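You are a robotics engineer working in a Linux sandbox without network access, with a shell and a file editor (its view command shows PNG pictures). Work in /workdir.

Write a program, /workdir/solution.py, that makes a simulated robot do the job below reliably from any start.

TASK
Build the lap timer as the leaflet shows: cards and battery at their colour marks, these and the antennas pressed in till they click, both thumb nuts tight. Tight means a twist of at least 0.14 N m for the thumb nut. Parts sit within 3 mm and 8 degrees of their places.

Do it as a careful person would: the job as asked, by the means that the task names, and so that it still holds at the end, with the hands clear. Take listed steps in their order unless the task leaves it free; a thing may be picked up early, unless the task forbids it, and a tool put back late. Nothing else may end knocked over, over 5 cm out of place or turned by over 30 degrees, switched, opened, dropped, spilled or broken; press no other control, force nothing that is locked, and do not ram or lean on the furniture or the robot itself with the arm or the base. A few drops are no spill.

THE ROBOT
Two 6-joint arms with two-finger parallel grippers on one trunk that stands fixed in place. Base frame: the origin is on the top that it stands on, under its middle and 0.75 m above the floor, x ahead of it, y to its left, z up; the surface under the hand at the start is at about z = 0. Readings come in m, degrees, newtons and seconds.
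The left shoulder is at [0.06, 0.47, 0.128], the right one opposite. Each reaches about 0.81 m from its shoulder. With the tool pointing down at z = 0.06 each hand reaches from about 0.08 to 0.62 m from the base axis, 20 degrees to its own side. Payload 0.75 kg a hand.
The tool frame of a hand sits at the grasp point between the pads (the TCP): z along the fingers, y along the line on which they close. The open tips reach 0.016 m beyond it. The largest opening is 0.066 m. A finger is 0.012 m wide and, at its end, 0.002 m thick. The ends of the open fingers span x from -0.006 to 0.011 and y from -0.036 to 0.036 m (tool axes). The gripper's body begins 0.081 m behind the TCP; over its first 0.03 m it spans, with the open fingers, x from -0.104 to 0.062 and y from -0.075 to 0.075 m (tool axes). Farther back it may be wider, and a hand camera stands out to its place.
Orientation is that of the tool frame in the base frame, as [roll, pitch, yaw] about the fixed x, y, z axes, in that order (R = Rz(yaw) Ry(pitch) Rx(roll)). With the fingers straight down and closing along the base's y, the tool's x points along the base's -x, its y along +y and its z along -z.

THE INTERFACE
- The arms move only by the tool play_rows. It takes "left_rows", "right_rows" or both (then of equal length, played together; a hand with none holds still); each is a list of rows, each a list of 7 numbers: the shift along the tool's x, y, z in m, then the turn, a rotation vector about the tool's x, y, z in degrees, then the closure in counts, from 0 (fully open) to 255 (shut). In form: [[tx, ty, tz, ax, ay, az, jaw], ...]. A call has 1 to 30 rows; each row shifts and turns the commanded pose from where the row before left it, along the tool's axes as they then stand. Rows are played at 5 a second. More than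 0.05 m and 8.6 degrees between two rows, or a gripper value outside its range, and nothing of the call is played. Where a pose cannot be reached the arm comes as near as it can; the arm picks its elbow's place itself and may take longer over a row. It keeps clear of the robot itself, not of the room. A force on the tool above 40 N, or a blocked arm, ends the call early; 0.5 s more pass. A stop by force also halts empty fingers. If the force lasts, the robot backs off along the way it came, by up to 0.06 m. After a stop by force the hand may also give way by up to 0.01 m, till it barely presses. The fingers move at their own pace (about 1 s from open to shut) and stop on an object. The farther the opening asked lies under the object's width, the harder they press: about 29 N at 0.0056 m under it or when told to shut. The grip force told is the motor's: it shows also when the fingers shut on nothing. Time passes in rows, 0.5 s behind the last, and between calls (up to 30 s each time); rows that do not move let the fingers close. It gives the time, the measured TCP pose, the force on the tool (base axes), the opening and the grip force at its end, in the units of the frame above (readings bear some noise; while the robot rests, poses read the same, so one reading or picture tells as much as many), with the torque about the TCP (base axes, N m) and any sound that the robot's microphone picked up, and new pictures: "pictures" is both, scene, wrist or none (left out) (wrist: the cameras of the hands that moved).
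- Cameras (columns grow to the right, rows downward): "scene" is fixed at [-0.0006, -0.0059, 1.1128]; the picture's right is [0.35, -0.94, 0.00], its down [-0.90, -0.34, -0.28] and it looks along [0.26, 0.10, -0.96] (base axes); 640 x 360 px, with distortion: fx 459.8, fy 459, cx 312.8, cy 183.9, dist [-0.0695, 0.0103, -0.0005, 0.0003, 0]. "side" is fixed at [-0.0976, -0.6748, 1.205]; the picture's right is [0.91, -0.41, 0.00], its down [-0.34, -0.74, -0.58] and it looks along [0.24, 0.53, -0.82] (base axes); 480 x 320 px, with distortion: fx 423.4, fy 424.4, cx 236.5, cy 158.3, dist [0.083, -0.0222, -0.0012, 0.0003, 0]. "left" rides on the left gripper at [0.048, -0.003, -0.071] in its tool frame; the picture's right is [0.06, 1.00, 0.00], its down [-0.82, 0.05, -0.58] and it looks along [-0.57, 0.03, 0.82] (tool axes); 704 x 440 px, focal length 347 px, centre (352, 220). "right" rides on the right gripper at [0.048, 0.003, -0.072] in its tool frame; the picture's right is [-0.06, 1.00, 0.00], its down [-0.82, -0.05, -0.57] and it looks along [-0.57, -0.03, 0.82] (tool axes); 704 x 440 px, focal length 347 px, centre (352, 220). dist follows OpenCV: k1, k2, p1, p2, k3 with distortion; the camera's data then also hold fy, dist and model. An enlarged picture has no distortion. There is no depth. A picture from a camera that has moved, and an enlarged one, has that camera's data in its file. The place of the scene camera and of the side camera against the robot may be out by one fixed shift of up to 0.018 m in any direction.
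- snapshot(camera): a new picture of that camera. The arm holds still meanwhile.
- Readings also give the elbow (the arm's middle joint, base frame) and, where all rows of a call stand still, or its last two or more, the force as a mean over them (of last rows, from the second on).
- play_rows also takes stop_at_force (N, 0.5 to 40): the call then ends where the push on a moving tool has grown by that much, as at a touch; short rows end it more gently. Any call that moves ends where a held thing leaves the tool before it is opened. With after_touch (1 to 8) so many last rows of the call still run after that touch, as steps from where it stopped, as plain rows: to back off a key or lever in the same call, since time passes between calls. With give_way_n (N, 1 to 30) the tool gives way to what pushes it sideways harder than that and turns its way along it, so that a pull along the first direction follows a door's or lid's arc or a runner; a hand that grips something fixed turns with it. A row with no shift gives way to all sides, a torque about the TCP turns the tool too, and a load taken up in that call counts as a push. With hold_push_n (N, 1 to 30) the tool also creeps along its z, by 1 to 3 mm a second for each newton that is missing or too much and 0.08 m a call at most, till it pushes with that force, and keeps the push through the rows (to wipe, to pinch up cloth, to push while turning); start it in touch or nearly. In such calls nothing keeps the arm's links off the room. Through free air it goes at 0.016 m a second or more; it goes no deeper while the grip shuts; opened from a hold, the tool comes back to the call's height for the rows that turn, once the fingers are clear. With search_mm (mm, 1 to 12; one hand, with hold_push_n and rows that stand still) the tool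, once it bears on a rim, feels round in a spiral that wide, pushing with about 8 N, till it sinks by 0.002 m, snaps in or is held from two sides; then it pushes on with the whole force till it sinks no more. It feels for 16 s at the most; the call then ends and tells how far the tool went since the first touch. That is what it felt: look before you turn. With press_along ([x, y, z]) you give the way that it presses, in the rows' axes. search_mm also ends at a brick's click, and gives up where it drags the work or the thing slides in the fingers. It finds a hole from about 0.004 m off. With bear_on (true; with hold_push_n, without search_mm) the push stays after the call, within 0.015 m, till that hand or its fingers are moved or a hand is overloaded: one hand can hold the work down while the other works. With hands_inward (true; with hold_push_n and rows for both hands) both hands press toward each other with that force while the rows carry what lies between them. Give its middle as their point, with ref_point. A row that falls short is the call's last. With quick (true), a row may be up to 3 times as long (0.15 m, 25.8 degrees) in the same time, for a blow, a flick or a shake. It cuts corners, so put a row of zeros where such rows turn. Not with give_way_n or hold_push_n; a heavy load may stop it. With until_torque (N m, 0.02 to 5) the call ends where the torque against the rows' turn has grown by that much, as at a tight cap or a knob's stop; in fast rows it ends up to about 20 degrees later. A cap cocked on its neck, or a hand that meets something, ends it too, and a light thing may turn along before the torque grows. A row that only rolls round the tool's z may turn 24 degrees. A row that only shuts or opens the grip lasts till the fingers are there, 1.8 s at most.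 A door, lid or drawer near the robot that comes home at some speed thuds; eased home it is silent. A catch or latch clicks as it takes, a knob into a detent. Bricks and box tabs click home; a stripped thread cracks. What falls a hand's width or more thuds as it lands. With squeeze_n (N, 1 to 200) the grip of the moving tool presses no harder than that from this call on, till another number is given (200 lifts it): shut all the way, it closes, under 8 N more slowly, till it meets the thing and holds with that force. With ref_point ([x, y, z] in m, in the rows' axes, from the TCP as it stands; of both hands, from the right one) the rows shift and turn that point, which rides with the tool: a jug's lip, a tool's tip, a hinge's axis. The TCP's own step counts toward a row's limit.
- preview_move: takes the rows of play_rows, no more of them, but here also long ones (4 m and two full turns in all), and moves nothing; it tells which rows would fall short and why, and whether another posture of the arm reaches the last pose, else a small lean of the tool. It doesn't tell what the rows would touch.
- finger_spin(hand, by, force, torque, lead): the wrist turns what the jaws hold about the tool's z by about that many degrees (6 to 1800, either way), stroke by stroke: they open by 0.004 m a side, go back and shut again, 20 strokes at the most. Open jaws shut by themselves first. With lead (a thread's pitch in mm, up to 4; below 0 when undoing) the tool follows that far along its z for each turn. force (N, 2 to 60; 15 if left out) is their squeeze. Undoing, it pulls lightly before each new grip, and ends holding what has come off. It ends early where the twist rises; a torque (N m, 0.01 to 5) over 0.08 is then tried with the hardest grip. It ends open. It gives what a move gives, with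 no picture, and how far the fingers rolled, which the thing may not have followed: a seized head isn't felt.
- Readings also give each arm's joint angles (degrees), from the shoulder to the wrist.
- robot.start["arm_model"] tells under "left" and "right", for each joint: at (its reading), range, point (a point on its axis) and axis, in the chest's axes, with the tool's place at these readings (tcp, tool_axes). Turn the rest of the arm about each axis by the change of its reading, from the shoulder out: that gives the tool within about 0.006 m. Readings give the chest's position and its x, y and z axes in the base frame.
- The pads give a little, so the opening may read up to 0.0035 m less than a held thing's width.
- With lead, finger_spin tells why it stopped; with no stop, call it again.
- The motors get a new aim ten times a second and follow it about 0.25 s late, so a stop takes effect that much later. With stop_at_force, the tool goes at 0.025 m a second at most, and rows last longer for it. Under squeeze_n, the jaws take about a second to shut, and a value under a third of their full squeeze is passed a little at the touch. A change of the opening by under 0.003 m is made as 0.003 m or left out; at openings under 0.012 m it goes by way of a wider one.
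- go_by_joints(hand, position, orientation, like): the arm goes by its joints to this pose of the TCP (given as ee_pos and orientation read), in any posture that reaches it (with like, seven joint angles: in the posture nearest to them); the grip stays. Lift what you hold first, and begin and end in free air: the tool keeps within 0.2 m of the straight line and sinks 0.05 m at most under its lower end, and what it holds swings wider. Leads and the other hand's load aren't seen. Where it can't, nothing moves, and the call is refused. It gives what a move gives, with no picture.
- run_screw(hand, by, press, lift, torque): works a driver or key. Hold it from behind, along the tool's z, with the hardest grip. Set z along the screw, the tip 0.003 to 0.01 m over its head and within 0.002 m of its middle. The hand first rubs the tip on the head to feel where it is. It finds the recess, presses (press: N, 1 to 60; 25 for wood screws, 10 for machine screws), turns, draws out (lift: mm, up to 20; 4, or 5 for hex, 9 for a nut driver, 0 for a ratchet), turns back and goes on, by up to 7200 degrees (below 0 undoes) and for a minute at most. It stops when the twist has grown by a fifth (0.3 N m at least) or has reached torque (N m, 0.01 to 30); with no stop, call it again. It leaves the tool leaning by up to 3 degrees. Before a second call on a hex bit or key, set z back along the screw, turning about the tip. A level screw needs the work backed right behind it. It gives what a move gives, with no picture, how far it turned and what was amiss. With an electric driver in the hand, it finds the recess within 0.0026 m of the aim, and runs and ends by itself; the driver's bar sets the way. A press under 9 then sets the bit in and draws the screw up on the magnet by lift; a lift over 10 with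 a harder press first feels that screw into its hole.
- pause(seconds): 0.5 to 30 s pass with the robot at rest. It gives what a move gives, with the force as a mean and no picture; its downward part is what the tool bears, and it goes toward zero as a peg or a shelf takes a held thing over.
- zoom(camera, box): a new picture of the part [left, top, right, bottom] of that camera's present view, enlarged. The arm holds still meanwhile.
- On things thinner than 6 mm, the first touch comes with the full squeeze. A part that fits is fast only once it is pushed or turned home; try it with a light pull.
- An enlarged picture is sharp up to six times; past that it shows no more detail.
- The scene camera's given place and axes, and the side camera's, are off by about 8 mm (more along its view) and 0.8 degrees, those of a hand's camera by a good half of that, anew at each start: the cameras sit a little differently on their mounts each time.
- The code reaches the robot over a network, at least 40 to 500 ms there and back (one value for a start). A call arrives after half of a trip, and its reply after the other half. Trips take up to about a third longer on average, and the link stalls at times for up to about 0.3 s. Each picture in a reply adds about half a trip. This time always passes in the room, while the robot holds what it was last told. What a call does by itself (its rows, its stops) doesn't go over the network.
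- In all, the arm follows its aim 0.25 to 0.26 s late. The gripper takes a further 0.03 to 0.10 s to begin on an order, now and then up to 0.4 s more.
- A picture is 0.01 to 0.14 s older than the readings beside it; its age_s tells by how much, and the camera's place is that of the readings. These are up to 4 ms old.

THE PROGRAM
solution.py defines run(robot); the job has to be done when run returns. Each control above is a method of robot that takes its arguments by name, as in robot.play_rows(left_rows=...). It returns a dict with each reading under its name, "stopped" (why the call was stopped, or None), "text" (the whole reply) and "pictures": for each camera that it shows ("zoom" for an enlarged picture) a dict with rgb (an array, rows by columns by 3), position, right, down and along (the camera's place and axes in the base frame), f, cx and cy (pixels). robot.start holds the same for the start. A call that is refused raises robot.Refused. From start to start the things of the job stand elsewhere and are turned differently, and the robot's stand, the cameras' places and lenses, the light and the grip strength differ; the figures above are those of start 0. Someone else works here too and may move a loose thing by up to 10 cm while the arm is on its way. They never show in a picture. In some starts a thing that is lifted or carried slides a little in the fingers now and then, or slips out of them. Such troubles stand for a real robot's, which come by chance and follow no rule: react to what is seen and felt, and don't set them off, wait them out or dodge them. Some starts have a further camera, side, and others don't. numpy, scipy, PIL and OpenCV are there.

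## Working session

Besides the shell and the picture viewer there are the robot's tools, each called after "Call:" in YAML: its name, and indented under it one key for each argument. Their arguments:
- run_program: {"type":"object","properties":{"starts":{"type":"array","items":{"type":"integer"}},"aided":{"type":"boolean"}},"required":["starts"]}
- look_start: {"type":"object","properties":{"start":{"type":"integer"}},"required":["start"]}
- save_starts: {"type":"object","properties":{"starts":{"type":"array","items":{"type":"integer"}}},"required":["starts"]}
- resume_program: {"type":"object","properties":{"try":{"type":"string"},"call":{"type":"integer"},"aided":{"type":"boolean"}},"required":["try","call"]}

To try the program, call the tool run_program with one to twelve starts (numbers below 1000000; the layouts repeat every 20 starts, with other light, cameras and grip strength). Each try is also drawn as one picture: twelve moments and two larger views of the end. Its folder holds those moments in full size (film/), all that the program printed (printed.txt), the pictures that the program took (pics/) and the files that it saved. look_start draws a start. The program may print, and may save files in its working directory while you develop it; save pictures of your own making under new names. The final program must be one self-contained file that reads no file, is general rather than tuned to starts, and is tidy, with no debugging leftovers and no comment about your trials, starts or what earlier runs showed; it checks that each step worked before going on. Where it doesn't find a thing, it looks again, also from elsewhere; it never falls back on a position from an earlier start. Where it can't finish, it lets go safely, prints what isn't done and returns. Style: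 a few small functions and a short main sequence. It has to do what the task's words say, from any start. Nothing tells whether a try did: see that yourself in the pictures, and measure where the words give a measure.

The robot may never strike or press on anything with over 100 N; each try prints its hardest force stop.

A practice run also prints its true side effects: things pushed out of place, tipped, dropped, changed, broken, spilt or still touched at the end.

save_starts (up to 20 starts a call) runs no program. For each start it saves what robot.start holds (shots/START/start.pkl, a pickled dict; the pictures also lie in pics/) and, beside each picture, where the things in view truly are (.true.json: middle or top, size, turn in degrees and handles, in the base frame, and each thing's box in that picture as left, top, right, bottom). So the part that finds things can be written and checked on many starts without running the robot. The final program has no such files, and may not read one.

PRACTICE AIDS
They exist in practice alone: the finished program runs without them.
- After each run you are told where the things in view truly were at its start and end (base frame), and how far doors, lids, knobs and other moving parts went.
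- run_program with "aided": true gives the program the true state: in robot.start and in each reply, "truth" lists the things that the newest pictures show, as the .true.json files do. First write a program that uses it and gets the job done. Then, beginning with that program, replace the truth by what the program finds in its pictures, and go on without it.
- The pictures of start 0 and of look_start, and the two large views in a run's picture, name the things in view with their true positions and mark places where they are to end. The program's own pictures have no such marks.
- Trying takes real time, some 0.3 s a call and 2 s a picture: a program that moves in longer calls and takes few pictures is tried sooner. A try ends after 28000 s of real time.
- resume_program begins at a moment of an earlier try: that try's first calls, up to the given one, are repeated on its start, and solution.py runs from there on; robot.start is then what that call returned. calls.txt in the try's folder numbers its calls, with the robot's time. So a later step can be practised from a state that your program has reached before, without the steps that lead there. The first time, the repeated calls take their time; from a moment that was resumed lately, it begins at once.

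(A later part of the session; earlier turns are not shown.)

```bash
cd /workdir
grep -v "^  base\|^  see\| cal " runs/010_start0/log.txt | sed 's/stopped in row/stop row/' | cut -c1-260 | head -90
```

```text
17 t27.8 settle pos [283.2 272.8  67.4] err [ 0.9 -1.   0.2] [ 0.1  0.1 -0.2] F [1.5, -0.6, 3.2] w 0.03 0.0
18 t28.6 settle pos [282.1 273.6  67.5] err [-0.1 -0.3  0.3] [-0.2 -0.2 -0.1] F [5.0, -3.4, -1.2] w 0.03 0.2
20 t30.6 settle pos [282.  273.7  42.9] err [ 0.   0.  -0.7] [ 0.   0.  -0.2] F [0.9, -1.0, 3.4] w 0.03 0.1
21 t31.8 shut pos [281.9 274.3  41.2] err [-0.   0.6 -2.3] [ 0.1 -0.1  0.5] F [3.2, -0.7, 3.9] w 0.0078 28.6
22 t33.2 lifted pos [281.8 273.3  90.7] F [0.6, 0.6, -4.1] w 0.0078 28.3
  H [ 0.9 -0.4 -3.1  0.  -0.3  0.1]
  H [ 0.2 -0.  -2.   0.  -3.4 -0. ]
OFFSET (2.2, 0)
27 t39.6 settle pos [331.7  27.1  53.7] err [-0.6  1.7 -0.6] [ 0.3  0.  -0. ] F [-6.9, 8.9, -0.8] w 0.0078 29.2
28 t40.5 settle pos [332.2  25.2  53.1] err [-0.1 -0.2 -1.2] [ 0.3  0.1 -0. ] F [-7.8, 9.6, -1.3] w 0.0078 29.1
29 t41.2 settle pos [332.4  25.2  52.9] err [ 0.1 -0.2 -1.4] [ 0.3  0.1 -0. ] F [1.2, -5.5, -0.4] w 0.0078 29.2
30 t42.1 settle pos [332.4  25.3  52.9] err [ 0.1 -0.1 -1.4] [ 0.3  0.1 -0. ] F [3.1, -6.5, 0.6] w 0.0078 28.7
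31 t42.9 settle pos [332.4  25.4  52.8] err [ 0.1 -0.  -1.5] [ 0.3  0.1 -0. ] F [3.0, -6.4, 1.0] w 0.0078 28.8
    32 play_rows ["stop row 10 (left hand): the force on the tool changed by as much as was asked; the commanded pose now lies on the row's line, as far along as the tool got"]
32 t45.4 pressed pos [335.4  22.3  51.1] err [ 3.1 -3.1  6.9] [-2.6 -1.4  0.3] F [-1.5, 2.4, -0.8] w 0.0076 28.7
33 t46.4 back pos [335.6  21.6  70.7] err [ 3.3 -3.8 26.4] [-1.4 -0.8  0.1] F [-5.7, 9.6, -0.9] w 0.0078 29.4
  H [ 0.4 -0.2 -2.3 -0.1 -4.9 -0.1]
OFFSET (1.6, 0)
35 t48.2 settle pos [336.   22.6  66.3] err [ 3.4 -3.6 12.4] [-1.5 -0.9  0.1] F [0.2, -1.5, 2.7] w 0.0078 29.6
36 t49.0 settle pos [334.6  24.4  60.5] err [ 2.  -1.8  6.7] [-0.6 -0.3  0.2] F [-1.3, 2.0, 0.5] w 0.0078 29.2
37 t49.8 settle pos [334.5  24.4  60.1] err [ 1.9 -1.8  6.2] [-0.7 -0.2  0.2] F [0.2, 1.9, 2.1] w 0.0078 29.5
38 t50.6 settle pos [334.5  24.4  59.9] err [ 1.9 -1.8  6.1] [-0.6 -0.2  0.1] F [-0.3, 1.4, 1.5] w 0.0078 28.7
39 t51.4 settle pos [334.4  24.4  59.7] err [ 1.8 -1.8  5.9] [-0.6 -0.2  0.1] F [-0.5, 2.4, 1.8] w 0.0078 29.1
    40 play_rows ["stop row 10 (left hand): the force on the tool changed by as much as was asked; the commanded pose now lies on the row's line, as far along as the tool got"]
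40 t54.0 pressed pos [336.3  21.6  51. ] err [ 3.7 -4.6  7.1] [-2.  -1.3  0.1] F [-1.0, 3.0, -0.8] w 0.0076 29.1
41 t54.8 back pos [334.2  24.4  62. ] err [ 1.6 -1.8 18.1] [-0.6 -0.3  0.5] F [-6.7, 10.7, -1.3] w 0.0076 28.6
  H [ 0.6 -0.1 -2.9 -0.2 -5.3 -0. ]
OFFSET (1.1, 0)
43 t56.6 settle pos [333.7  23.1  58.8] err [ 0.9 -3.5  5.6] [-0.9 -0.4  0.4] F [-0.2, -1.2, 3.5] w 0.0076 29.2
44 t57.4 settle pos [334.9  24.5  57.9] err [ 2.1 -2.1  4.6] [-0.7 -0.6  0.3] F [0.9, -1.7, 1.9] w 0.0076 28.9
45 t58.3 settle pos [334.7  25.1  57.1] err [ 1.9 -1.5  3.8] [-0.6 -0.5  0.3] F [-0.6, 0.6, 1.6] w 0.0078 29.0
46 t59.1 settle pos [334.3  25.5  55.9] err [ 1.5 -1.1  2.7] [-0.4 -0.2  0.4] F [-4.0, 6.0, 0.2] w 0.0078 29.1
47 t59.9 settle pos [334.2  25.5  55.8] err [ 1.4 -1.1  2.5] [-0.3 -0.2  0.3] F [-2.4, 3.8, 1.5] w 0.0078 28.8
    48 play_rows ["stop row 10 (left hand): the force on the tool changed by as much as was asked; the commanded pose now lies on the row's line, as far along as the tool got"]
48 t62.5 pressed pos [336.5  21.8  51.1] err [ 3.8 -4.8  7.8] [-2.2 -1.3 -0. ] F [-1.3, 1.5, -0.7] w 0.0076 29.4
49 t63.3 back pos [333.7  25.8  59.7] err [ 1.  -0.8 16.4] [-0.5 -0.3 -0.2] F [-4.6, 10.5, -1.2] w 0.0076 29.4
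  H [ 0.6 -0.1 -3.  -0.1 -5.9 -0. ]
OFFSET (0.5, 0)
51 t65.0 settle pos [332.7  26.   56.5] err [-0.2 -1.2  3.4] [-0.2 -0.6 -0.2] F [-6.9, 9.7, -1.6] w 0.0076 28.5
52 t65.8 settle pos [333.1  26.4  56. ] err [ 0.2 -0.8  2.9] [-0.1 -0.4 -0.1] F [-1.3, 1.7, 1.3] w 0.0076 29.3
53 t66.7 settle pos [333.3  26.7  55.4] err [ 0.5 -0.5  2.3] [-0.1 -0.4 -0.1] F [-2.1, 3.7, 1.2] w 0.0078 29.3
54 t67.5 settle pos [333.4  26.7  55.3] err [ 0.6 -0.5  2.2] [-0.1 -0.4 -0. ] F [-1.7, 3.1, 0.4] w 0.0078 29.0
55 t68.3 settle pos [333.4  26.7  55.2] err [ 0.6 -0.5  2.1] [-0.1 -0.4 -0. ] F [-2.7, 2.2, 0.7] w 0.0078 29.1
    56 play_rows ["stop row 10 (left hand): the force on the tool changed by as much as was asked; the commanded pose now lies on the row's line, as far along as the tool got"]
56 t70.8 pressed pos [336.7  22.1  49.7] err [ 3.9 -5.1  6.6] [-2.1 -1.5  0.4] F [-0.2, 0.4, -1.2] w 0.0078 29.1
57 t71.6 back pos [332.3  27.3  56.5] err [-0.5  0.1 13.4] [-0.2  0.   0.1] F [-5.7, 8.8, -1.6] w 0.0078 29.4
  H [ 0.9 -0.2 -4.4 -0.1 -5.8  0. ]
59 t73.8 open pos [332.8  27.4  57.4] err [0.4 0.2 0.5] [ 0.1 -0.1 -0. ] F [-3.9, 7.9, -1.5] w 0.0297 0.0
60 t75.3 away pos [336.6  28.2  99.3] F [0.1, -0.2, -3.8] w 0.0297 0.1
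66 t83.0 settle pos [266.6 311.7  65. ] err [-0.3 -0.2 -0.5] [-0.   0.  -0.1] F [0.1, -2.9, 2.5] w 0.0297 0.1
68 t85.0 settle pos [265.8 312.3  40.8] err [-1.2  0.7 -0.9] [0.1 0.3 0.2] F [1.4, 0.0, 2.4] w 0.0297 0.1
69 t85.9 settle pos [265.8 310.6  41.3] err [-1.2 -0.9 -0.3] [-0.2 -0.   0.4] F [-0.6, 0.5, -4.1] w 0.0297 0.1
70 t86.7 settle pos [265.6 311.4  40.4] err [-1.4 -0.1 -1.3] [0.1 0.2 0.1] F [-3.9, 1.1, 0.0] w 0.0297 0.1
71 t87.9 shut pos [265.5 311.4  39.7] err [-1.5 -0.1 -2. ] [ 0.3  0.4 -0. ] F [-2.2, -0.4, 0.1] w 0.0078 29.0
72 t89.3 lifted pos [264.9 314.1  89.8] F [0.3, 0.2, -4.4] w 0.0076 28.8
  H [-1.4 -0.5 -3.6 -0.  -1.4  0. ]
  H [-0.6 -0.1 -3.7 -0.  -3.1 -0.1]
OFFSET (0, 3.5)
77 t95.5 settle pos [333.3  98.6  50.5] err [-1.5 -1.1 -2.2] [ 0.2 -0.2 -0.3] F [-5.6, 6.2, 0.2] w 0.0076 29.1
78 t96.3 settle pos [335.1  98.4  51.8] err [ 0.2 -1.3 -0.9] [-0.1  0.2  0.2] F [-3.9, 4.3, -2.6] w 0.0076 29.3
79 t97.1 settle pos [335.4  98.6  51.9] err [ 0.5 -1.1 -0.8] [-0.1  0.1  0.1] F [1.9, -4.1, 0.7] w 0.0076 29.1
80 t97.9 settle pos [334.6  99.3  51.2] err [-0.2 -0.4 -1.5] [ 0.1  0.2 -0. ] F [2.9, -2.0, 1.2] w 0.0076 29.3
81 t98.7 settle pos [333.6  98.8  51.1] err [-1.2 -0.9 -1.6] [ 0.1  0.2 -0.1] F [3.5, -4.4, 0.7] w 0.0076 28.9
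    82 play_rows ["stop row 8 (left hand): the force on the tool changed by as much as was asked; the commanded pose now lies on the row's line, as far along as the tool got"]
82 t100.9 pressed pos [335.1  97.9  48.9] err [ 0.2 -1.8  6.2] [-1.2 -1.  -0.1] F [-1.8, 4.1, -1.0] w 0.0078 29.1
83 t101.9 back pos [335.7  96.2  58.9] err [ 0.9 -3.5 16.2] [-0.7 -0.6 -0.2] F [-2.6, 3.8, -3.0] w 0.0078 29.1
  H [-0.6 -0.1 -5.2 -0.1 -4.6 -0. ]
OFFSET (0, 2.5)
85 t103.7 settle pos [335.3  97.5  59.7] err [ 1.4 -2.2  8.7] [-1.1 -0.9  0. ] F [-3.6, 5.1, -0.5] w 0.0078 28.9
86 t104.5 settle pos [335.   97.5  59.4] err [ 1.1 -2.2  8.4] [-1.1 -0.8  0. ] F [-3.8, 4.9, -0.7] w 0.0076 29.1
87 t105.3 settle pos [334.8  97.1  59.3] err [ 0.9 -2.6  8.2] [-1.1 -0.6 -0.1] F [-3.8, 3.0, 0.9] w 0.0076 29.0
88 t106.1 settle pos [334.3  97.9  58.7] err [ 0.4 -1.8  7.7] [-0.8 -0.4 -0.1] F [-1.9, 1.7, 1.6] w 0.0076 28.8
89 t106.9 settle pos [335.3  97.3  58.2] err [ 1.4 -2.4  7.2] [-1.  -0.7 -0.1] F [2.9, -1.5, 2.4] w 0.0076 29.1
    90 play_rows ["stop row 9 (left hand): the force on the tool changed by as much as was asked; the commanded pose now lies on the row's line, as far along as the tool got"]
90 t109.4 pressed pos [338.6  94.7  48. ] err [ 4.7 -5.1  6.9] [-2.3 -1.8  0.3] F [-0.6, 0.4, -0.3] w 0.0076 29.2
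91 t110.2 back pos [334.4  99.   57.2] err [ 0.5 -0.8 16.1] [-0.1 -0.  -0.1] F [-2.3, 3.8, -1.9] w 0.0076 28.6
  H [ 0.4 -0.2 -5.9 -0.1 -5.1  0.1]
OFFSET (0, 1.5)
93 t112.0 settle pos [333.7  98.   56.2] err [-0.1 -1.8  6. ] [-0.4 -0.5 -0.2] F [2.3, -3.7, 0.8] w 0.0076 29.1
94 t112.8 settle pos [333.6  98.1  56. ] err [-0.2 -1.7  5.8] [-0.4 -0.5 -0.1] F [1.0, -1.9, 0.7] w 0.0076 29.1
95 t113.6 settle pos [333.6  98.1  56. ] err [-0.2 -1.6  5.7] [-0.4 -0.4 -0.1] F [0.0, -2.9, 0.9] w 0.0076 29.2
96 t114.4 settle pos [333.7  98.2  56. ] err [-0.1 -1.5  5.7] [-0.4 -0.4 -0.1] F [-1.5, 0.9, 0.5] w 0.0076 28.8
97 t115.2 settle pos [333.7  98.2  56. ] err [-0.1 -1.5  5.7] [-0.4 -0.4 -0.1] F [-1.8, 1.5, 0.7] w 0.0076 28.5
    98 play_rows ["stop row 9 (left hand): the force on the tool changed by as much as was asked; the commanded pose now lies on the row's line, as far along as the tool got"]
98 t117.7 pressed pos [337.8  93.8  47.3] err [ 4.  -6.   7.1] [-2.1 -1.7  0.4] F [1.4, -1.9, 0.2] w 0.0078 28.8
99 t118.7 back pos [332.  101.6  54.5] err [-1.8  1.8 14.3] [0.1 0.2 0.1] F [-0.5, -0.1, -4.9] w 0.0076 29.2
  H [ 0.3 -0.1 -6.4 -0.1 -6.3 -0. ]
OFFSET (0, 0.5)
101 t120.5 settle pos [332.2  99.4  57.4] err [-0.5 -0.3  7.7] [-0.6 -0.4  0.1] F [-6.3, 4.9, -1.9] w 0.0076 28.6
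102 t121.3 settle pos [333.5  98.4  58.7] err [ 0.7 -1.3  9.1] [-0.8 -0.5  0.2] F [-5.8, 6.3, 0.1] w 0.0076 28.4
```

```bash
cd /workdir && f(){ grep -v "^  base\| cal " $1 | sed "s/stopped in row/stop row/; s/the force on the tool changed by as much as was asked; the commanded pose now lies on the row's line, as far along as the tool got/FORCE/" | cut -c1-250; }; f runs/010_start20/log.txt | head -75
```

```text
  see bat 135 0.73 [-0.7 -1.1 -0.8  0.3  0.  -0.3] sd [0.37 0.13 0.15 0.33 0.74 0.66]
28 t49.2 settle pos [206.3 129.6  46.1] err [-0.6 -0.4 -0.3] [-0.2 -0.2  0.4] F [-0.4, -1.1, 2.6] w 0.066 0.1
  see bat 137 0.72 [ 0.1 -0.1  0.2 -0.1 -0.   0. ] sd [0.25 0.1  0.12 0.25 0.44 0.39]
30 t51.4 settle pos [207.2 130.4  23. ] err [0.5 0.5 0.5] [ 0.   0.2 -0.1] F [-1.0, -1.4, 2.9] w 0.066 0.0
31 t53.1 shut pos [206.8 130.9  21.7] err [ 0.1  1.  -0.8] [ 0.1  0.3 -0.1] F [0.1, -0.3, 4.2] w 0.0429 33.0
32 t55.0 lifted pos [206.2 132.2 100. ] F [-0.3, 0.8, -4.2] w 0.0429 32.4
  see bat_held 152 0.77 [-0.   0.1  0.2  0.3  0.3  0.1] sd [0.31 0.09 0.1  0.2  0.8  0.25]
  H [ 0.8  0.1 -1.1  0.1  0.2 -0.3]
[-0.    -0.707 -0.707] [ 62.016   4.394  98.552  28.954  40.973 134.838]
  see bat_h 151 0.75 [-0.2  0.1  0.   0.3 -0.2  0.1] sd [0.29 0.08 0.1  0.18 0.73 0.25]
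  H [ 1.2  0.  -1.   0.1  0.2 -0.4]
[ 58.764   0.923 100.45   32.598  42.57   36.562] [  58.27    31.877   77.258   -0.564   69.793 -126.243]
37 t61.5 pre pos [251.2 -72.4 274. ] F [-3.1, -4.8, -2.2] w 0.0399 0.0
  see bat_taker 83 0.66 [ 0.6 -0.9  0.1  0.2  0.1  0.2] sd [0.44 0.44 0.84 0.9  0.91 0.41]
39 t63.6 near0.05 pos [251.1 -57.1 261.2] err [ 0.4 -0.2  0.4] [ 0.1 -0.  -0.1] F [-3.3, -5.1, -1.8] w 0.0399 0.1
40 t64.6 near0.035 pos [250.8 -46.2 251.8] err [0.2 0.2 1.6] [ 0.2 -0.1 -0.1] F [-1.8, -4.8, -0.9] w 0.0399 0.0
41 t65.7 near0.02 pos [250.7 -35.1 240. ] err [0.3 0.8 0.5] [ 0.3 -0.1 -0.1] F [-1.8, -5.1, -0.5] w 0.0399 0.1
42 t66.5 near0.01 pos [250.6 -28.9 230.3] err [ 0.2 -0.1 -2.1] [-0.4  0.1  0. ] F [-2.3, -5.4, -0.9] w 0.0399 0.0
43 t67.4 near0 pos [249.9 -22.2 224.6] err [-0.4 -0.4 -0.7] [-0.4  0.   0.1] F [-2.7, -4.9, -2.1] w 0.0399 0.0
    44 zoom ['3.96 times; it has an f, cx and cy of its own']
47 t70.3 settle pos [250.6 -21.2 223.5] err [ 0.3  0.6 -1.8] [-0.2  0.  -0.1] F [3.6, 5.0, 2.4] w 0.0399 0.0
48 t71.2 settle pos [248.4 -23.1 220.4] err [-1.9 -1.3 -4.9] [-0.8  0.4  0.3] F [1.9, 4.0, -1.5] w 0.0399 0.0
49 t72.4 shut pos [245.5 -20.8 224.1] err [-4.8  0.9 -1.2] [-0.1  0.4  0.3] F [1.2, 7.2, -0.5] w 0.0208 33.2
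  see bat_b 101 0.62 [-0.1  3.3  1.1  0.4 -0.1 -0.1] sd [0.14 0.37 0.32 0.87 0.28 0.19]
  H [-1.6 -0.3 -2.6 -0.1 -0.1  0.1]
  see bat_held 79 0.48 [-0.1  0.4  0.2  2.3 -0.  -0.1] sd [0.14 0.52 0.45 0.94 0.28 0.23]
  H [-2.2 -0.1 -2.7 -0.   2.2  0.1]
OFFSET (2.2, 0)
57 t85.6 settle pos [327.2 -53.8  64.1] err [0.4 1.  6.2] [ 0.9 -0.7 -0.2] F [-0.9, 0.2, 1.6] w 0.0208 33.1
58 t86.5 settle pos [326.7 -54.1  60.4] err [-0.1  0.6  2.6] [ 0.6 -0.3 -0. ] F [-3.0, -3.5, -0.2] w 0.0208 32.9
59 t87.5 settle pos [327.4 -56.   56.5] err [ 0.6 -1.3 -1.3] [-0.1 -0.1  0.1] F [-5.6, -7.2, 0.2] w 0.0208 33.4
60 t88.3 settle pos [326.1 -55.7  56.4] err [-0.7 -1.  -1.4] [-0.1  0.3 -0.3] F [-5.1, -8.1, -0.3] w 0.0208 33.2
61 t89.2 settle pos [326.5 -55.   56.5] err [-0.3 -0.3 -1.3] [ 0.1 -0.   0. ] F [-1.8, -3.0, 1.4] w 0.0208 32.6
    62 play_rows ["stop row 8 (right hand): FORCE"]
62 t91.5 pressed pos [325.7 -55.2  47.7] err [-1.2 -0.4 -0.1] [ 0.  -0.   0.3] F [-4.4, -6.6, -1.9] w 0.0208 33.3
63 t92.7 open pos [325.  -55.8  50.8] err [-0.6 -0.7  3.1] [-0.5  0.4  0.1] F [-2.7, -5.1, -0.2] w 0.0399 0.1
64 t94.2 away pos [328.6 -52.1  94.3] F [1.3, 1.4, -4.5] w 0.0399 0.2
  see ant 74 0.82 [-0.1 -0.1 -0.3  0.1  0.1 -0. ] sd [0.32 0.28 0.95 0.29 0.36 0.01]
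70 t102.1 settle pos [ 344.9 -203.8  103.7] err [ 0.6 -0.3  1. ] [ 0.2 -0.   0.1] F [-0.4, 0.8, 2.5] w 0.0399 0.1
  see ant 89 0.85 [ 0.2 -0.1  0.1 -0.   0.1 -0. ] sd [0.25 0.22 0.61 0.23 0.28 0.  ]
72 t104.1 settle pos [ 344.5 -204.2   78.6] err [-0.1 -0.8 -0.2] [ 0.1 -0.  -0.1] F [0.7, -0.9, 3.2] w 0.0399 0.1
73 t105.4 shut pos [ 344.6 -204.3   78.1] err [ 0.  -0.9 -0.8] [ 0.1 -0.1 -0.1] F [1.1, -0.9, 3.6] w 0.0165 32.8
74 t106.9 lifted pos [ 340.8 -206.9  119.3] F [1.3, 0.1, -3.1] w 0.0165 33.1
  see ant_held 83 0.74 [ 1.5  0.6 -1.5  0.4 -0.8  0. ] sd [0.28 0.14 0.8  0.2  0.3  0.3 ]
  H [-1.1  0.2 -1.1 -0.3 -1.  -0.1]
  see ant_held 77 0.7 [-0.   0.5 -2.   0.4  0.2  0. ] sd [0.32 0.15 0.79 0.2  0.36 0.3 ]
  H [-1.3  0.2  0.9 -0.4 -0.8 -0. ]
OFFSET (3, 0)
79 t113.2 settle pos [384.3 -62.8  88.8] err [-0.9 -0.1 -4.5] [-0.6  0.4 -0.1] F [7.5, 10.3, 0.1] w 0.0165 33.0
80 t114.0 settle pos [384.4 -63.3  89. ] err [-0.8 -0.6 -4.3] [-0.5  0.2 -0.1] F [5.3, 7.4, -1.3] w 0.0165 32.9
81 t114.9 settle pos [385.1 -62.3  90. ] err [-0.1  0.4 -3.3] [-0.1 -0.   0. ] F [4.9, 6.9, -1.6] w 0.0165 33.0
82 t115.7 settle pos [385.1 -62.1  90.5] err [-0.1  0.6 -2.8] [ 0.1 -0.   0. ] F [5.1, 7.8, -1.2] w 0.0165 32.8
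83 t116.6 settle pos [385.4 -61.8  90.8] err [ 0.2  0.9 -2.5] [ 0.1 -0.1  0. ] F [6.2, 8.5, -0.4] w 0.0165 33.2
    84 play_rows ["stop row 12 (right hand): FORCE"]
84 t120.1 pressed pos [393.7 -50.6  85.9] err [ 8.5 12.2  3.5] [ 5.1 -3.7  0. ] F [-0.7, -0.4, -0.1] w 0.0165 32.8
85 t121.2 back pos [386.  -60.7 105.9] err [ 0.8  2.  23.5] [ 1.2 -0.8  0. ] F [-6.9, -7.7, -1.2] w 0.0165 32.9
  see ant_held 30 0.24 [-0.7 -0.2  1.8 -0.1  1.  -0. ] sd [1.68 0.25 1.01 0.25 1.81 0.3 ]
  H [-1.5 -0.1 -0.8  0.1  0.3  0. ]
OFFSET (2.2, 0)
87 t123.1 settle pos [385.1 -60.4  95.6] err [0.3 1.8 4. ] [ 0.5 -0.5 -0. ] F [2.3, 5.4, 1.5] w 0.0165 32.8
88 t123.9 settle pos [385.  -61.   95.2] err [0.2 1.2 3.5] [ 0.3 -0.3  0.1] F [0.1, 0.9, 0.1] w 0.0165 32.8
89 t124.8 settle pos [385.1 -61.1  95.1] err [0.3 1.1 3.4] [ 0.3 -0.3  0.1] F [0.9, 1.7, 0.8] w 0.0165 32.9
90 t125.6 settle pos [384.8 -61.9  95.2] err [-0.   0.3  3.5] [ 0.2 -0.2  0. ] F [-3.7, -3.1, -1.2] w 0.0165 33.2
91 t126.4 settle pos [384.7 -62.   95.2] err [-0.1  0.2  3.5] [ 0.1 -0.1  0. ] F [-4.8, -4.1, -1.2] w 0.0165 33.0
92 t129.7 pressed pos [388.3 -56.5  54.6] err [  3.5   5.7 -26.1] [ 1.4 -1.   0. ] F [0.3, 1.0, 0.9] w 0.0165 32.1
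93 t130.9 open pos [386.5 -58.9  50.3] err [-1.7 -2.4 -4.2] [-0.6  0.5  0. ] F [0.2, 1.7, 2.2] w 0.0403 0.1
94 t132.6 away pos [389.  -57.1 101.4] F [0.7, 0.9, -3.9] w 0.0403 0.0
  see ant 130 0.96 [-3.8 -0.  -0.5 -0.2 -0.   0. ] sd [0.52 0.13 0.5  0.19 0.51 0.01]
100 t140.2 settle pos [ 327.1 -268.6   98.2] err [ 0.1 -0.5 -0.2] [ 0.1  0.1 -0.1] F [-0.1, -0.5, 3.1] w 0.0403 0.0
  see ant 148 0.94 [-0.3  0.1  0.3  0.1 -0.  -0. ] sd [0.43 0.11 0.33 0.16 0.42 0.  ]
102 t142.3 settle pos [ 333.4 -258.6   77.4] err [-2.3 -0.8 -1.7] [ 0.1  0.4 -0. ] F [-1.5, -1.8, 2.0] w 0.0403 0.1
103 t143.2 settle pos [ 333.7 -258.3   77. ] err [-2.  -0.5 -2.1] [0.1 0.2 0.2] F [-2.7, -2.3, 1.4] w 0.0403 0.0
104 t144.0 settle pos [ 333.8 -258.4   77.6] err [-1.9 -0.6 -1.5] [0.1 0.2 0.2] F [3.7, -0.1, -3.6] w 0.0403 0.1
105 t145.2 shut pos [ 333.8 -258.4   77.7] err [-1.9 -0.6 -1.4] [0.  0.1 0.1] F [3.6, 1.0, 0.0] w 0.0165 32.8
106 t146.8 lifted pos [ 331.2 -260.9  123.7] F [1.3, 0.2, -4.9] w 0.0165 32.6
```

```bash
cd /workdir && f(){ grep -v " cal \|^left\|^right\|^chest\|^time" $1 | sed "s/stopped in row/stop row/; s/the force on the tool changed by as much as was asked; the commanded pose now lies on the row's line, as far along as the tool got/FORCE/" | cut -c1-450; }; f runs/010_start40/log.txt | tail -n +10 | head -85
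```

```text
  base 331 0.85 [-0.1  0.2  0.  -0.   0.1 -0. ]
  see cover 283 1.0 [0.4 0.  0.9 0.1 0.2 0.2] sd [0.18 0.28 0.24 0.45 0.16 0.07]
28 t52.4 settle pos [462.5 391.8  60.1] err [-0.1  0.4 -0.8] [ 0.   0.  -0.1] F [1.1, 1.1, 3.1] w 0.0659 0.1
  see cover 283 1.0 [-0.1  0.2 -0.1 -0.   0.1  0.1] sd [0.15 0.2  0.18 0.32 0.12 0.06]
30 t54.8 settle pos [462.4 391.7  37.2] err [-0.4  0.   0.5] [ 0.1 -0.   0. ] F [1.2, 0.4, 2.9] w 0.0659 0.0
31 t56.4 shut pos [462.7 391.1  36.6] err [-0.1 -0.6 -0.1] [-0.  -0.1  0.1] F [3.1, 0.9, 4.9] w 0.0572 32.4
32 t58.5 lifted pos [462.5 390.7 121.4] F [0.0, -0.7, -4.7] w 0.0572 32.7
  see cover_held 275 0.99 [ 0.4 -0.   0.1  0.  -0.4 -0.1] sd [0.12 0.14 0.13 0.22 0.1  0.05]
  H [-0.2  0.1 -1.5 -0.  -0.4  0.1]
  base 21 1.0 [-0.   0.1  0.1 -0.   0.  -0. ]
  see cover_held 278 1.0 [-0.4 -0.  -1.3  0.   0.  -0.1] sd [0.12 0.13 0.13 0.21 0.09 0.05]
  H [ 0.2 -0.  -0.2 -0.  -0.3  0.1]
OFFSET (0, 2)
38 t67.3 settle pos [329.   15.9  66.7] err [-1.2  0.1 -1. ] [ 0.1  0.1 -0.1] F [0.1, -1.1, 1.5] w 0.0572 32.7
39 t68.2 settle pos [329.   16.5  64.1] err [-1.2  0.7 -3.6] [ 0.2  0.2 -0.1] F [-3.8, 6.7, -0.6] w 0.0572 33.1
40 t69.1 settle pos [329.2  16.5  65.1] err [-0.9  0.7 -2.6] [0.4 0.2 0.1] F [-1.7, 3.8, -3.5] w 0.0572 32.7
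41 t70.2 settle pos [330.1  15.3  67.9] err [-0.1 -0.5  0.2] [ 0.2  0.1 -0.1] F [-1.7, 0.1, -2.8] w 0.0572 33.2
    42 play_rows ["stop row 4 (left hand): FORCE"]
42 t71.6 pressed pos [330.2  15.3  67.7] err [ 0.1 -0.5 16. ] [-0.3 -0.1 -0.2] F [0.1, 0.5, -2.2] w 0.0572 32.8
43 t72.8 back pos [331.3  13.9  75.7] err [ 1.1 -1.9 24. ] [-0.4 -0.3  0.1] F [-0.2, -0.9, -5.3] w 0.0572 33.0
  see cover_held 280 1.0 [-0.4 -0.  -6.   0.   0.6  0.1] sd [0.13 0.14 0.14 0.22 0.1  0.05]
  H [ 0.   0.4  4.9 -0.1  0.2 -0.2]
OFFSET (0, 1.2)
45 t74.9 settle pos [330.6  12.5  80. ] err [ 1.7 -3.6  7.1] [-0.6 -0.4 -0.1] F [6.0, -13.2, -0.4] w 0.0572 33.0
46 t75.9 settle pos [331.1  12.8  79.9] err [ 2.2 -3.2  7. ] [-0.7 -0.3  0.3] F [6.8, -12.4, -1.0] w 0.0572 32.8
47 t76.8 settle pos [331.2  13.2  80.3] err [ 2.3 -2.9  7.4] [-0.8 -0.5  0.1] F [5.6, -8.5, -1.7] w 0.0572 32.9
48 t77.7 settle pos [330.   13.6  78.9] err [ 1.1 -2.5  6.1] [-0.8 -0.3 -0.3] F [2.0, -2.7, 0.7] w 0.0572 32.8
49 t78.7 settle pos [330.   13.9  78.6] err [ 1.1 -2.2  5.7] [-0.6 -0.2  0.1] F [1.6, -1.7, 1.0] w 0.0572 32.3
    50 play_rows ["stop row 6 (left hand): FORCE"]
50 t80.6 pressed pos [329.9  14.5  67.9] err [ 1.  -1.6 11. ] [-0.8 -0.5  0.5] F [0.3, -1.0, -0.9] w 0.0572 32.7
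51 t81.8 back pos [329.   15.9  79.5] err [ 0.1 -0.2 22.6] [-0.  -0.  -0.1] F [-0.6, -0.4, -5.3] w 0.0572 32.7
  see cover_held 279 1.0 [-0.7 -0.  -0.9 -0.   0.8  0.1] sd [0.13 0.14 0.14 0.22 0.1  0.05]
  H [ 0.3 -0.   5.1  0.   0.9 -0.1]
OFFSET (0, 0)
53 t83.9 settle pos [327.5  15.5  78.1] err [-0.6 -0.5  4.9] [ 0.   0.2 -0.2] F [7.7, -12.2, -1.0] w 0.0572 32.9
54 t84.9 settle pos [327.6  15.1  75.8] err [-0.5 -0.9  2.6] [-0.2  0.  -0.1] F [2.4, -4.6, 1.4] w 0.0572 32.6
55 t85.8 settle pos [327.3  16.1  75.2] err [-0.8  0.1  2. ] [ 0.   0.2 -0.1] F [-2.7, 4.1, -1.4] w 0.0572 32.7
56 t86.7 settle pos [327.3  16.1  75.2] err [-0.8  0.1  2. ] [ 0.   0.2 -0. ] F [-1.9, 4.4, -1.8] w 0.0572 32.3
57 t87.7 settle pos [327.4  16.1  75. ] err [-0.7  0.1  1.9] [ 0.1  0.2 -0.1] F [-2.8, 4.0, 0.0] w 0.0572 32.7
    58 play_rows ["stop row 8 (left hand): FORCE"]
58 t90.0 pressed pos [327.7  16.   57.6] err [-0.4 -0.   0.5] [-0.3 -0.2  0. ] F [-1.2, 3.1, -0.6] w 0.0572 32.9
59 t91.2 open pos [327.1  17.4  57.9] err [-0.6  1.4  0.3] [0.4 0.2 0.1] F [-3.0, 2.8, -0.8] w 0.0659 0.1
60 t92.7 away pos [328.1  15.6 100.8] F [-0.4, 1.1, -4.8] w 0.0659 0.0
  see nut 61 0.8 [ 1.7  2.  -3.2 -0.  -0.  -0. ] sd [0.68 0.16 1.46 0.48 0.49 0.01]
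67 t102.6 settle pos [ 123.7 -285.6   39.5] err [0.6 0.9 0.2] [0.3 0.1 0.2] F [1.2, 0.5, 3.7] w 0.04 0.1
68 t103.5 settle pos [ 123.3 -286.9   38.2] err [ 0.2 -0.4 -1.1] [0.1 0.2 0.2] F [1.1, -0.1, 1.0] w 0.04 0.1
  see nut 67 0.8 [ 1.  -0.1 -1.2 -0.  -0.  -0. ] sd [0.41 0.13 0.81 0.25 0.25 0.  ]
70 t105.8 settle pos [ 123.7 -285.    16.2] err [-0.   0.7  2.1] [-0.   0.1  0.1] F [-1.1, -2.2, 15.6] w 0.04 0.0
71 t106.7 settle pos [ 123.7 -285.    16.1] err [-0.   0.7  2. ] [-0.   0.2  0.2] F [-1.0, -4.3, 19.6] w 0.04 0.1
72 t107.7 settle pos [ 123.7 -284.9   16.1] err [-0.   0.8  2. ] [0.1 0.1 0.2] F [-0.1, -5.0, 20.2] w 0.0397 0.1
73 t109.0 shut pos [ 120.6 -282.6   16.3] err [-3.1  3.1  2.2] [0.4 0.  0.2] F [-3.2, -1.4, 16.8] w 0.0189 33.3
74 t111.3 lifted pos [ 123.  -282.5  117.5] F [-0.8, 0.1, -3.6] w 0.0186 33.2
  see nut_held 56 0.85 [ 1.  -0.2 -0.3 -0.  -0.3 -0. ] sd [0.35 0.14 0.61 0.3  1.61 0.3 ]
  H [ 0.5 -0.2  1.4  0.  -0.   0. ]
  base 58 1.0 [-0.  -0.8 -0.1 -0.1  0.1  0. ]
  see nut_held 57 0.85 [ 0.  -0.2 -0.7 -0.   0.1 -0. ] sd [0.39 0.14 0.65 0.3  1.41 0.3 ]
  H [ 0.4 -0.1  2.1  0.   0.   0. ]
OFFSET (0, 0)
79 t118.4 settle pos [327.  -91.8  86.9] err [-0.9  0.2 -1.2] [-0.2  0.1  0. ] F [0.7, 0.8, 2.8] w 0.0186 33.1
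80 t119.4 settle pos [327.3 -92.1  85.4] err [-0.6 -0.1 -2.7] [-0.1  0.   0. ] F [2.2, 4.1, 1.1] w 0.0186 33.4
81 t120.3 settle pos [327.9 -90.7  88.2] err [0.  1.3 0.1] [ 0.1  0.1 -0.1] F [-0.5, 1.3, -1.0] w 0.0186 32.9
82 t121.2 settle pos [327.9 -91.6  86.6] err [ 0.   0.4 -1.5] [-0.1 -0.1  0.4] F [3.1, 3.7, 0.2] w 0.0186 32.6
83 t122.2 settle pos [327.6 -91.8  88.1] err [-0.2  0.2 -0. ] [-0.2  0.1 -0.2] F [-1.7, -3.3, -1.8] w 0.0186 32.7
    84 play_rows ["stop row 8 (right hand): FORCE"]
84 t124.5 pressed pos [329.9 -88.3  75.1] err [ 2.   3.7 -8. ] [ 0.8 -0.6 -0.2] F [1.9, 3.4, 0.9] w 0.0186 33.3
    85 finger_spin ['fingers rolled: 220.0', 'strokes: 4']
85 t187.2 spin pos [331.7 -90.9  72.5] err [  3.9   1.1 -10.6] [  -1.3    1.  -160.5] F [-0.2, -0.9, 1.7] w 0.0659 0.1
fingers rolled: 220.0
strokes: 4 [{'name': 'timer base', 'centre': [0.347, 0.02, 0.031], 'size': [0.256, 0.112, 0.062], 'yaw': -90.0, 'tilt': 0, 'foot_top_z': [0.0, 0.063]}, {'name': 'thumb nut', 'centre': [0.401, -0.19, 0.007], 'size': [0.02, 0.02, 0.013], 'yaw': 154.0, 'tilt': 0, 'foot_top_z': [0.0, 0.013]}, {'name': 'thumb nut', 'centre': [0.328, -0.092, 0.066], 'size': [0.02, 0.02, 0.013], 'yaw': -139.0, 'tilt': 0, 'foot_top_z': [0.059, 0.072]}]
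[{'name': 'timer base', 'centre': [0.347, 0.02, 0.031], 'size': [0.256, 0.112, 0.062], 'yaw': -90.0, 'tilt': 0, 'foot_top_z': [0.0, 0.063]}, {'name': 'thumb nut', 'centre': [0.401, -0.19, 0.007], 'size': [0.02, 0.02, 0.013], 'yaw': 154.0, 'tilt': 0, 'foot_top_z': [0.0, 0.013]}, {'name': 'thumb nut', 'centre': [0.328, -0.092, 0.066], 'size': [0.02, 0.02, 0.013], 'yaw': -139.0, 'tilt': 0, 'foot_top_z': [0.059, 0.072]}]
    87 finger_spin ['fingers rolled: 180.0', 'strokes: 3']
87 t252.6 spin pos [331.4 -89.6  73.6] err [ 3.6  2.4 -9.5] [  -1.     0.  -160.4] F [-4.8, -5.5, 0.0] w 0.0659 0.1
fingers rolled: 180.0
strokes: 3 [{'name': 'timer base', 'centre': [0.348, 0.021, 0.031], 'size': [0.256, 0.112, 0.062], 'yaw': -89.0, 'tilt': 0, 'foot_top_z': [0.0, 0.063]}, {'name': 'thumb nut', 'centre': [0.401, -0.19, 0.007], 'size': [0.02, 0.02, 0.013], 'yaw': 154.0, 'tilt': 0, 'foot_top_z': [0.0, 0.013]}, {'name': 'thumb nut', 'centre': [0.33, -0.091, 0.065], 'size': [0.02, 0.02, 0.013], 'yaw': 45.0, 'tilt': 0, 'foot_top_z': [0.059, 0.072]}]
[{'name': 'timer base', 'centre': [0.348, 0.021, 0.031], 'size': [0.256, 0.112, 0.062], 'yaw': -89.0, 'tilt': 0, 'foot_top_z': [0.0, 0.063]}, {'name': 'thumb nut', 'centre': [0.401, -0.19, 0.007], 'size': [0.02, 0.02, 0.013], 'yaw': 154.0, 'tilt': 0, 'foot_top_z': [0.0, 0.013]}, {'name': 'thumb nut', 'centre': [0.33, -0.091, 0.065], 'size': [0.02, 0.02, 0.013], 'yaw': 45.0, 'tilt': 0, 'foot_top_z': [0.059, 0.072]}]
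    89 finger_spin ['fingers rolled: 82.0', 'strokes: 2']
89 t318.6 spin pos [331.1 -91.4  71.4] err [  3.3   0.6 -11.7] [  -1.3    1.3 -123.5] F [0.3, -1.1, -1.6] w 0.0659 0.0
fingers rolled: 82.0
strokes: 2 [{'name': 'timer base', 'centre': [0.348, 0.021, 0.031], 'size': [0.256, 0.112, 0.062], 'yaw': -89.0, 'tilt': 0, 'foot_top_z': [0.0, 0.063]}, {'name': 'thumb nut', 'centre': [0.401, -0.19, 0.007], 'size': [0.02, 0.02, 0.013], 'yaw': 154.0, 'tilt': 0, 'foot_top_z': [0.0, 0.013]}, {'name': 'thumb nut', 'centre': [0.33, -0.091, 0.065], 'size': [0.02, 0.02, 0.013], 'yaw': -36.0, 'tilt': 0, 'foot_top_z': [0.059, 0.072]}]
[{'name': 'timer base', 'centre': [0.348, 0.021, 0.031], 'size': [0.256, 0.112, 0.062], 'yaw': -89.0, 'tilt': 0, 'foot_top_z': [0.0, 0.063]}, {'name': 'thumb nut', 'centre': [0.401, -0.19, 0.007], 'size': [0.02, 0.02, 0.013], 'yaw': 154.0, 'tilt': 0, 'foot_top_z': [0.0, 0.013]}, {'name': 'thumb nut', 'centre': [0.33, -0.091, 0.065], 'size': [0.02, 0.02, 0.013], 'yaw': -36.0, 'tilt': 0, 'foot_top_z': [0.059, 0.072]}]
```

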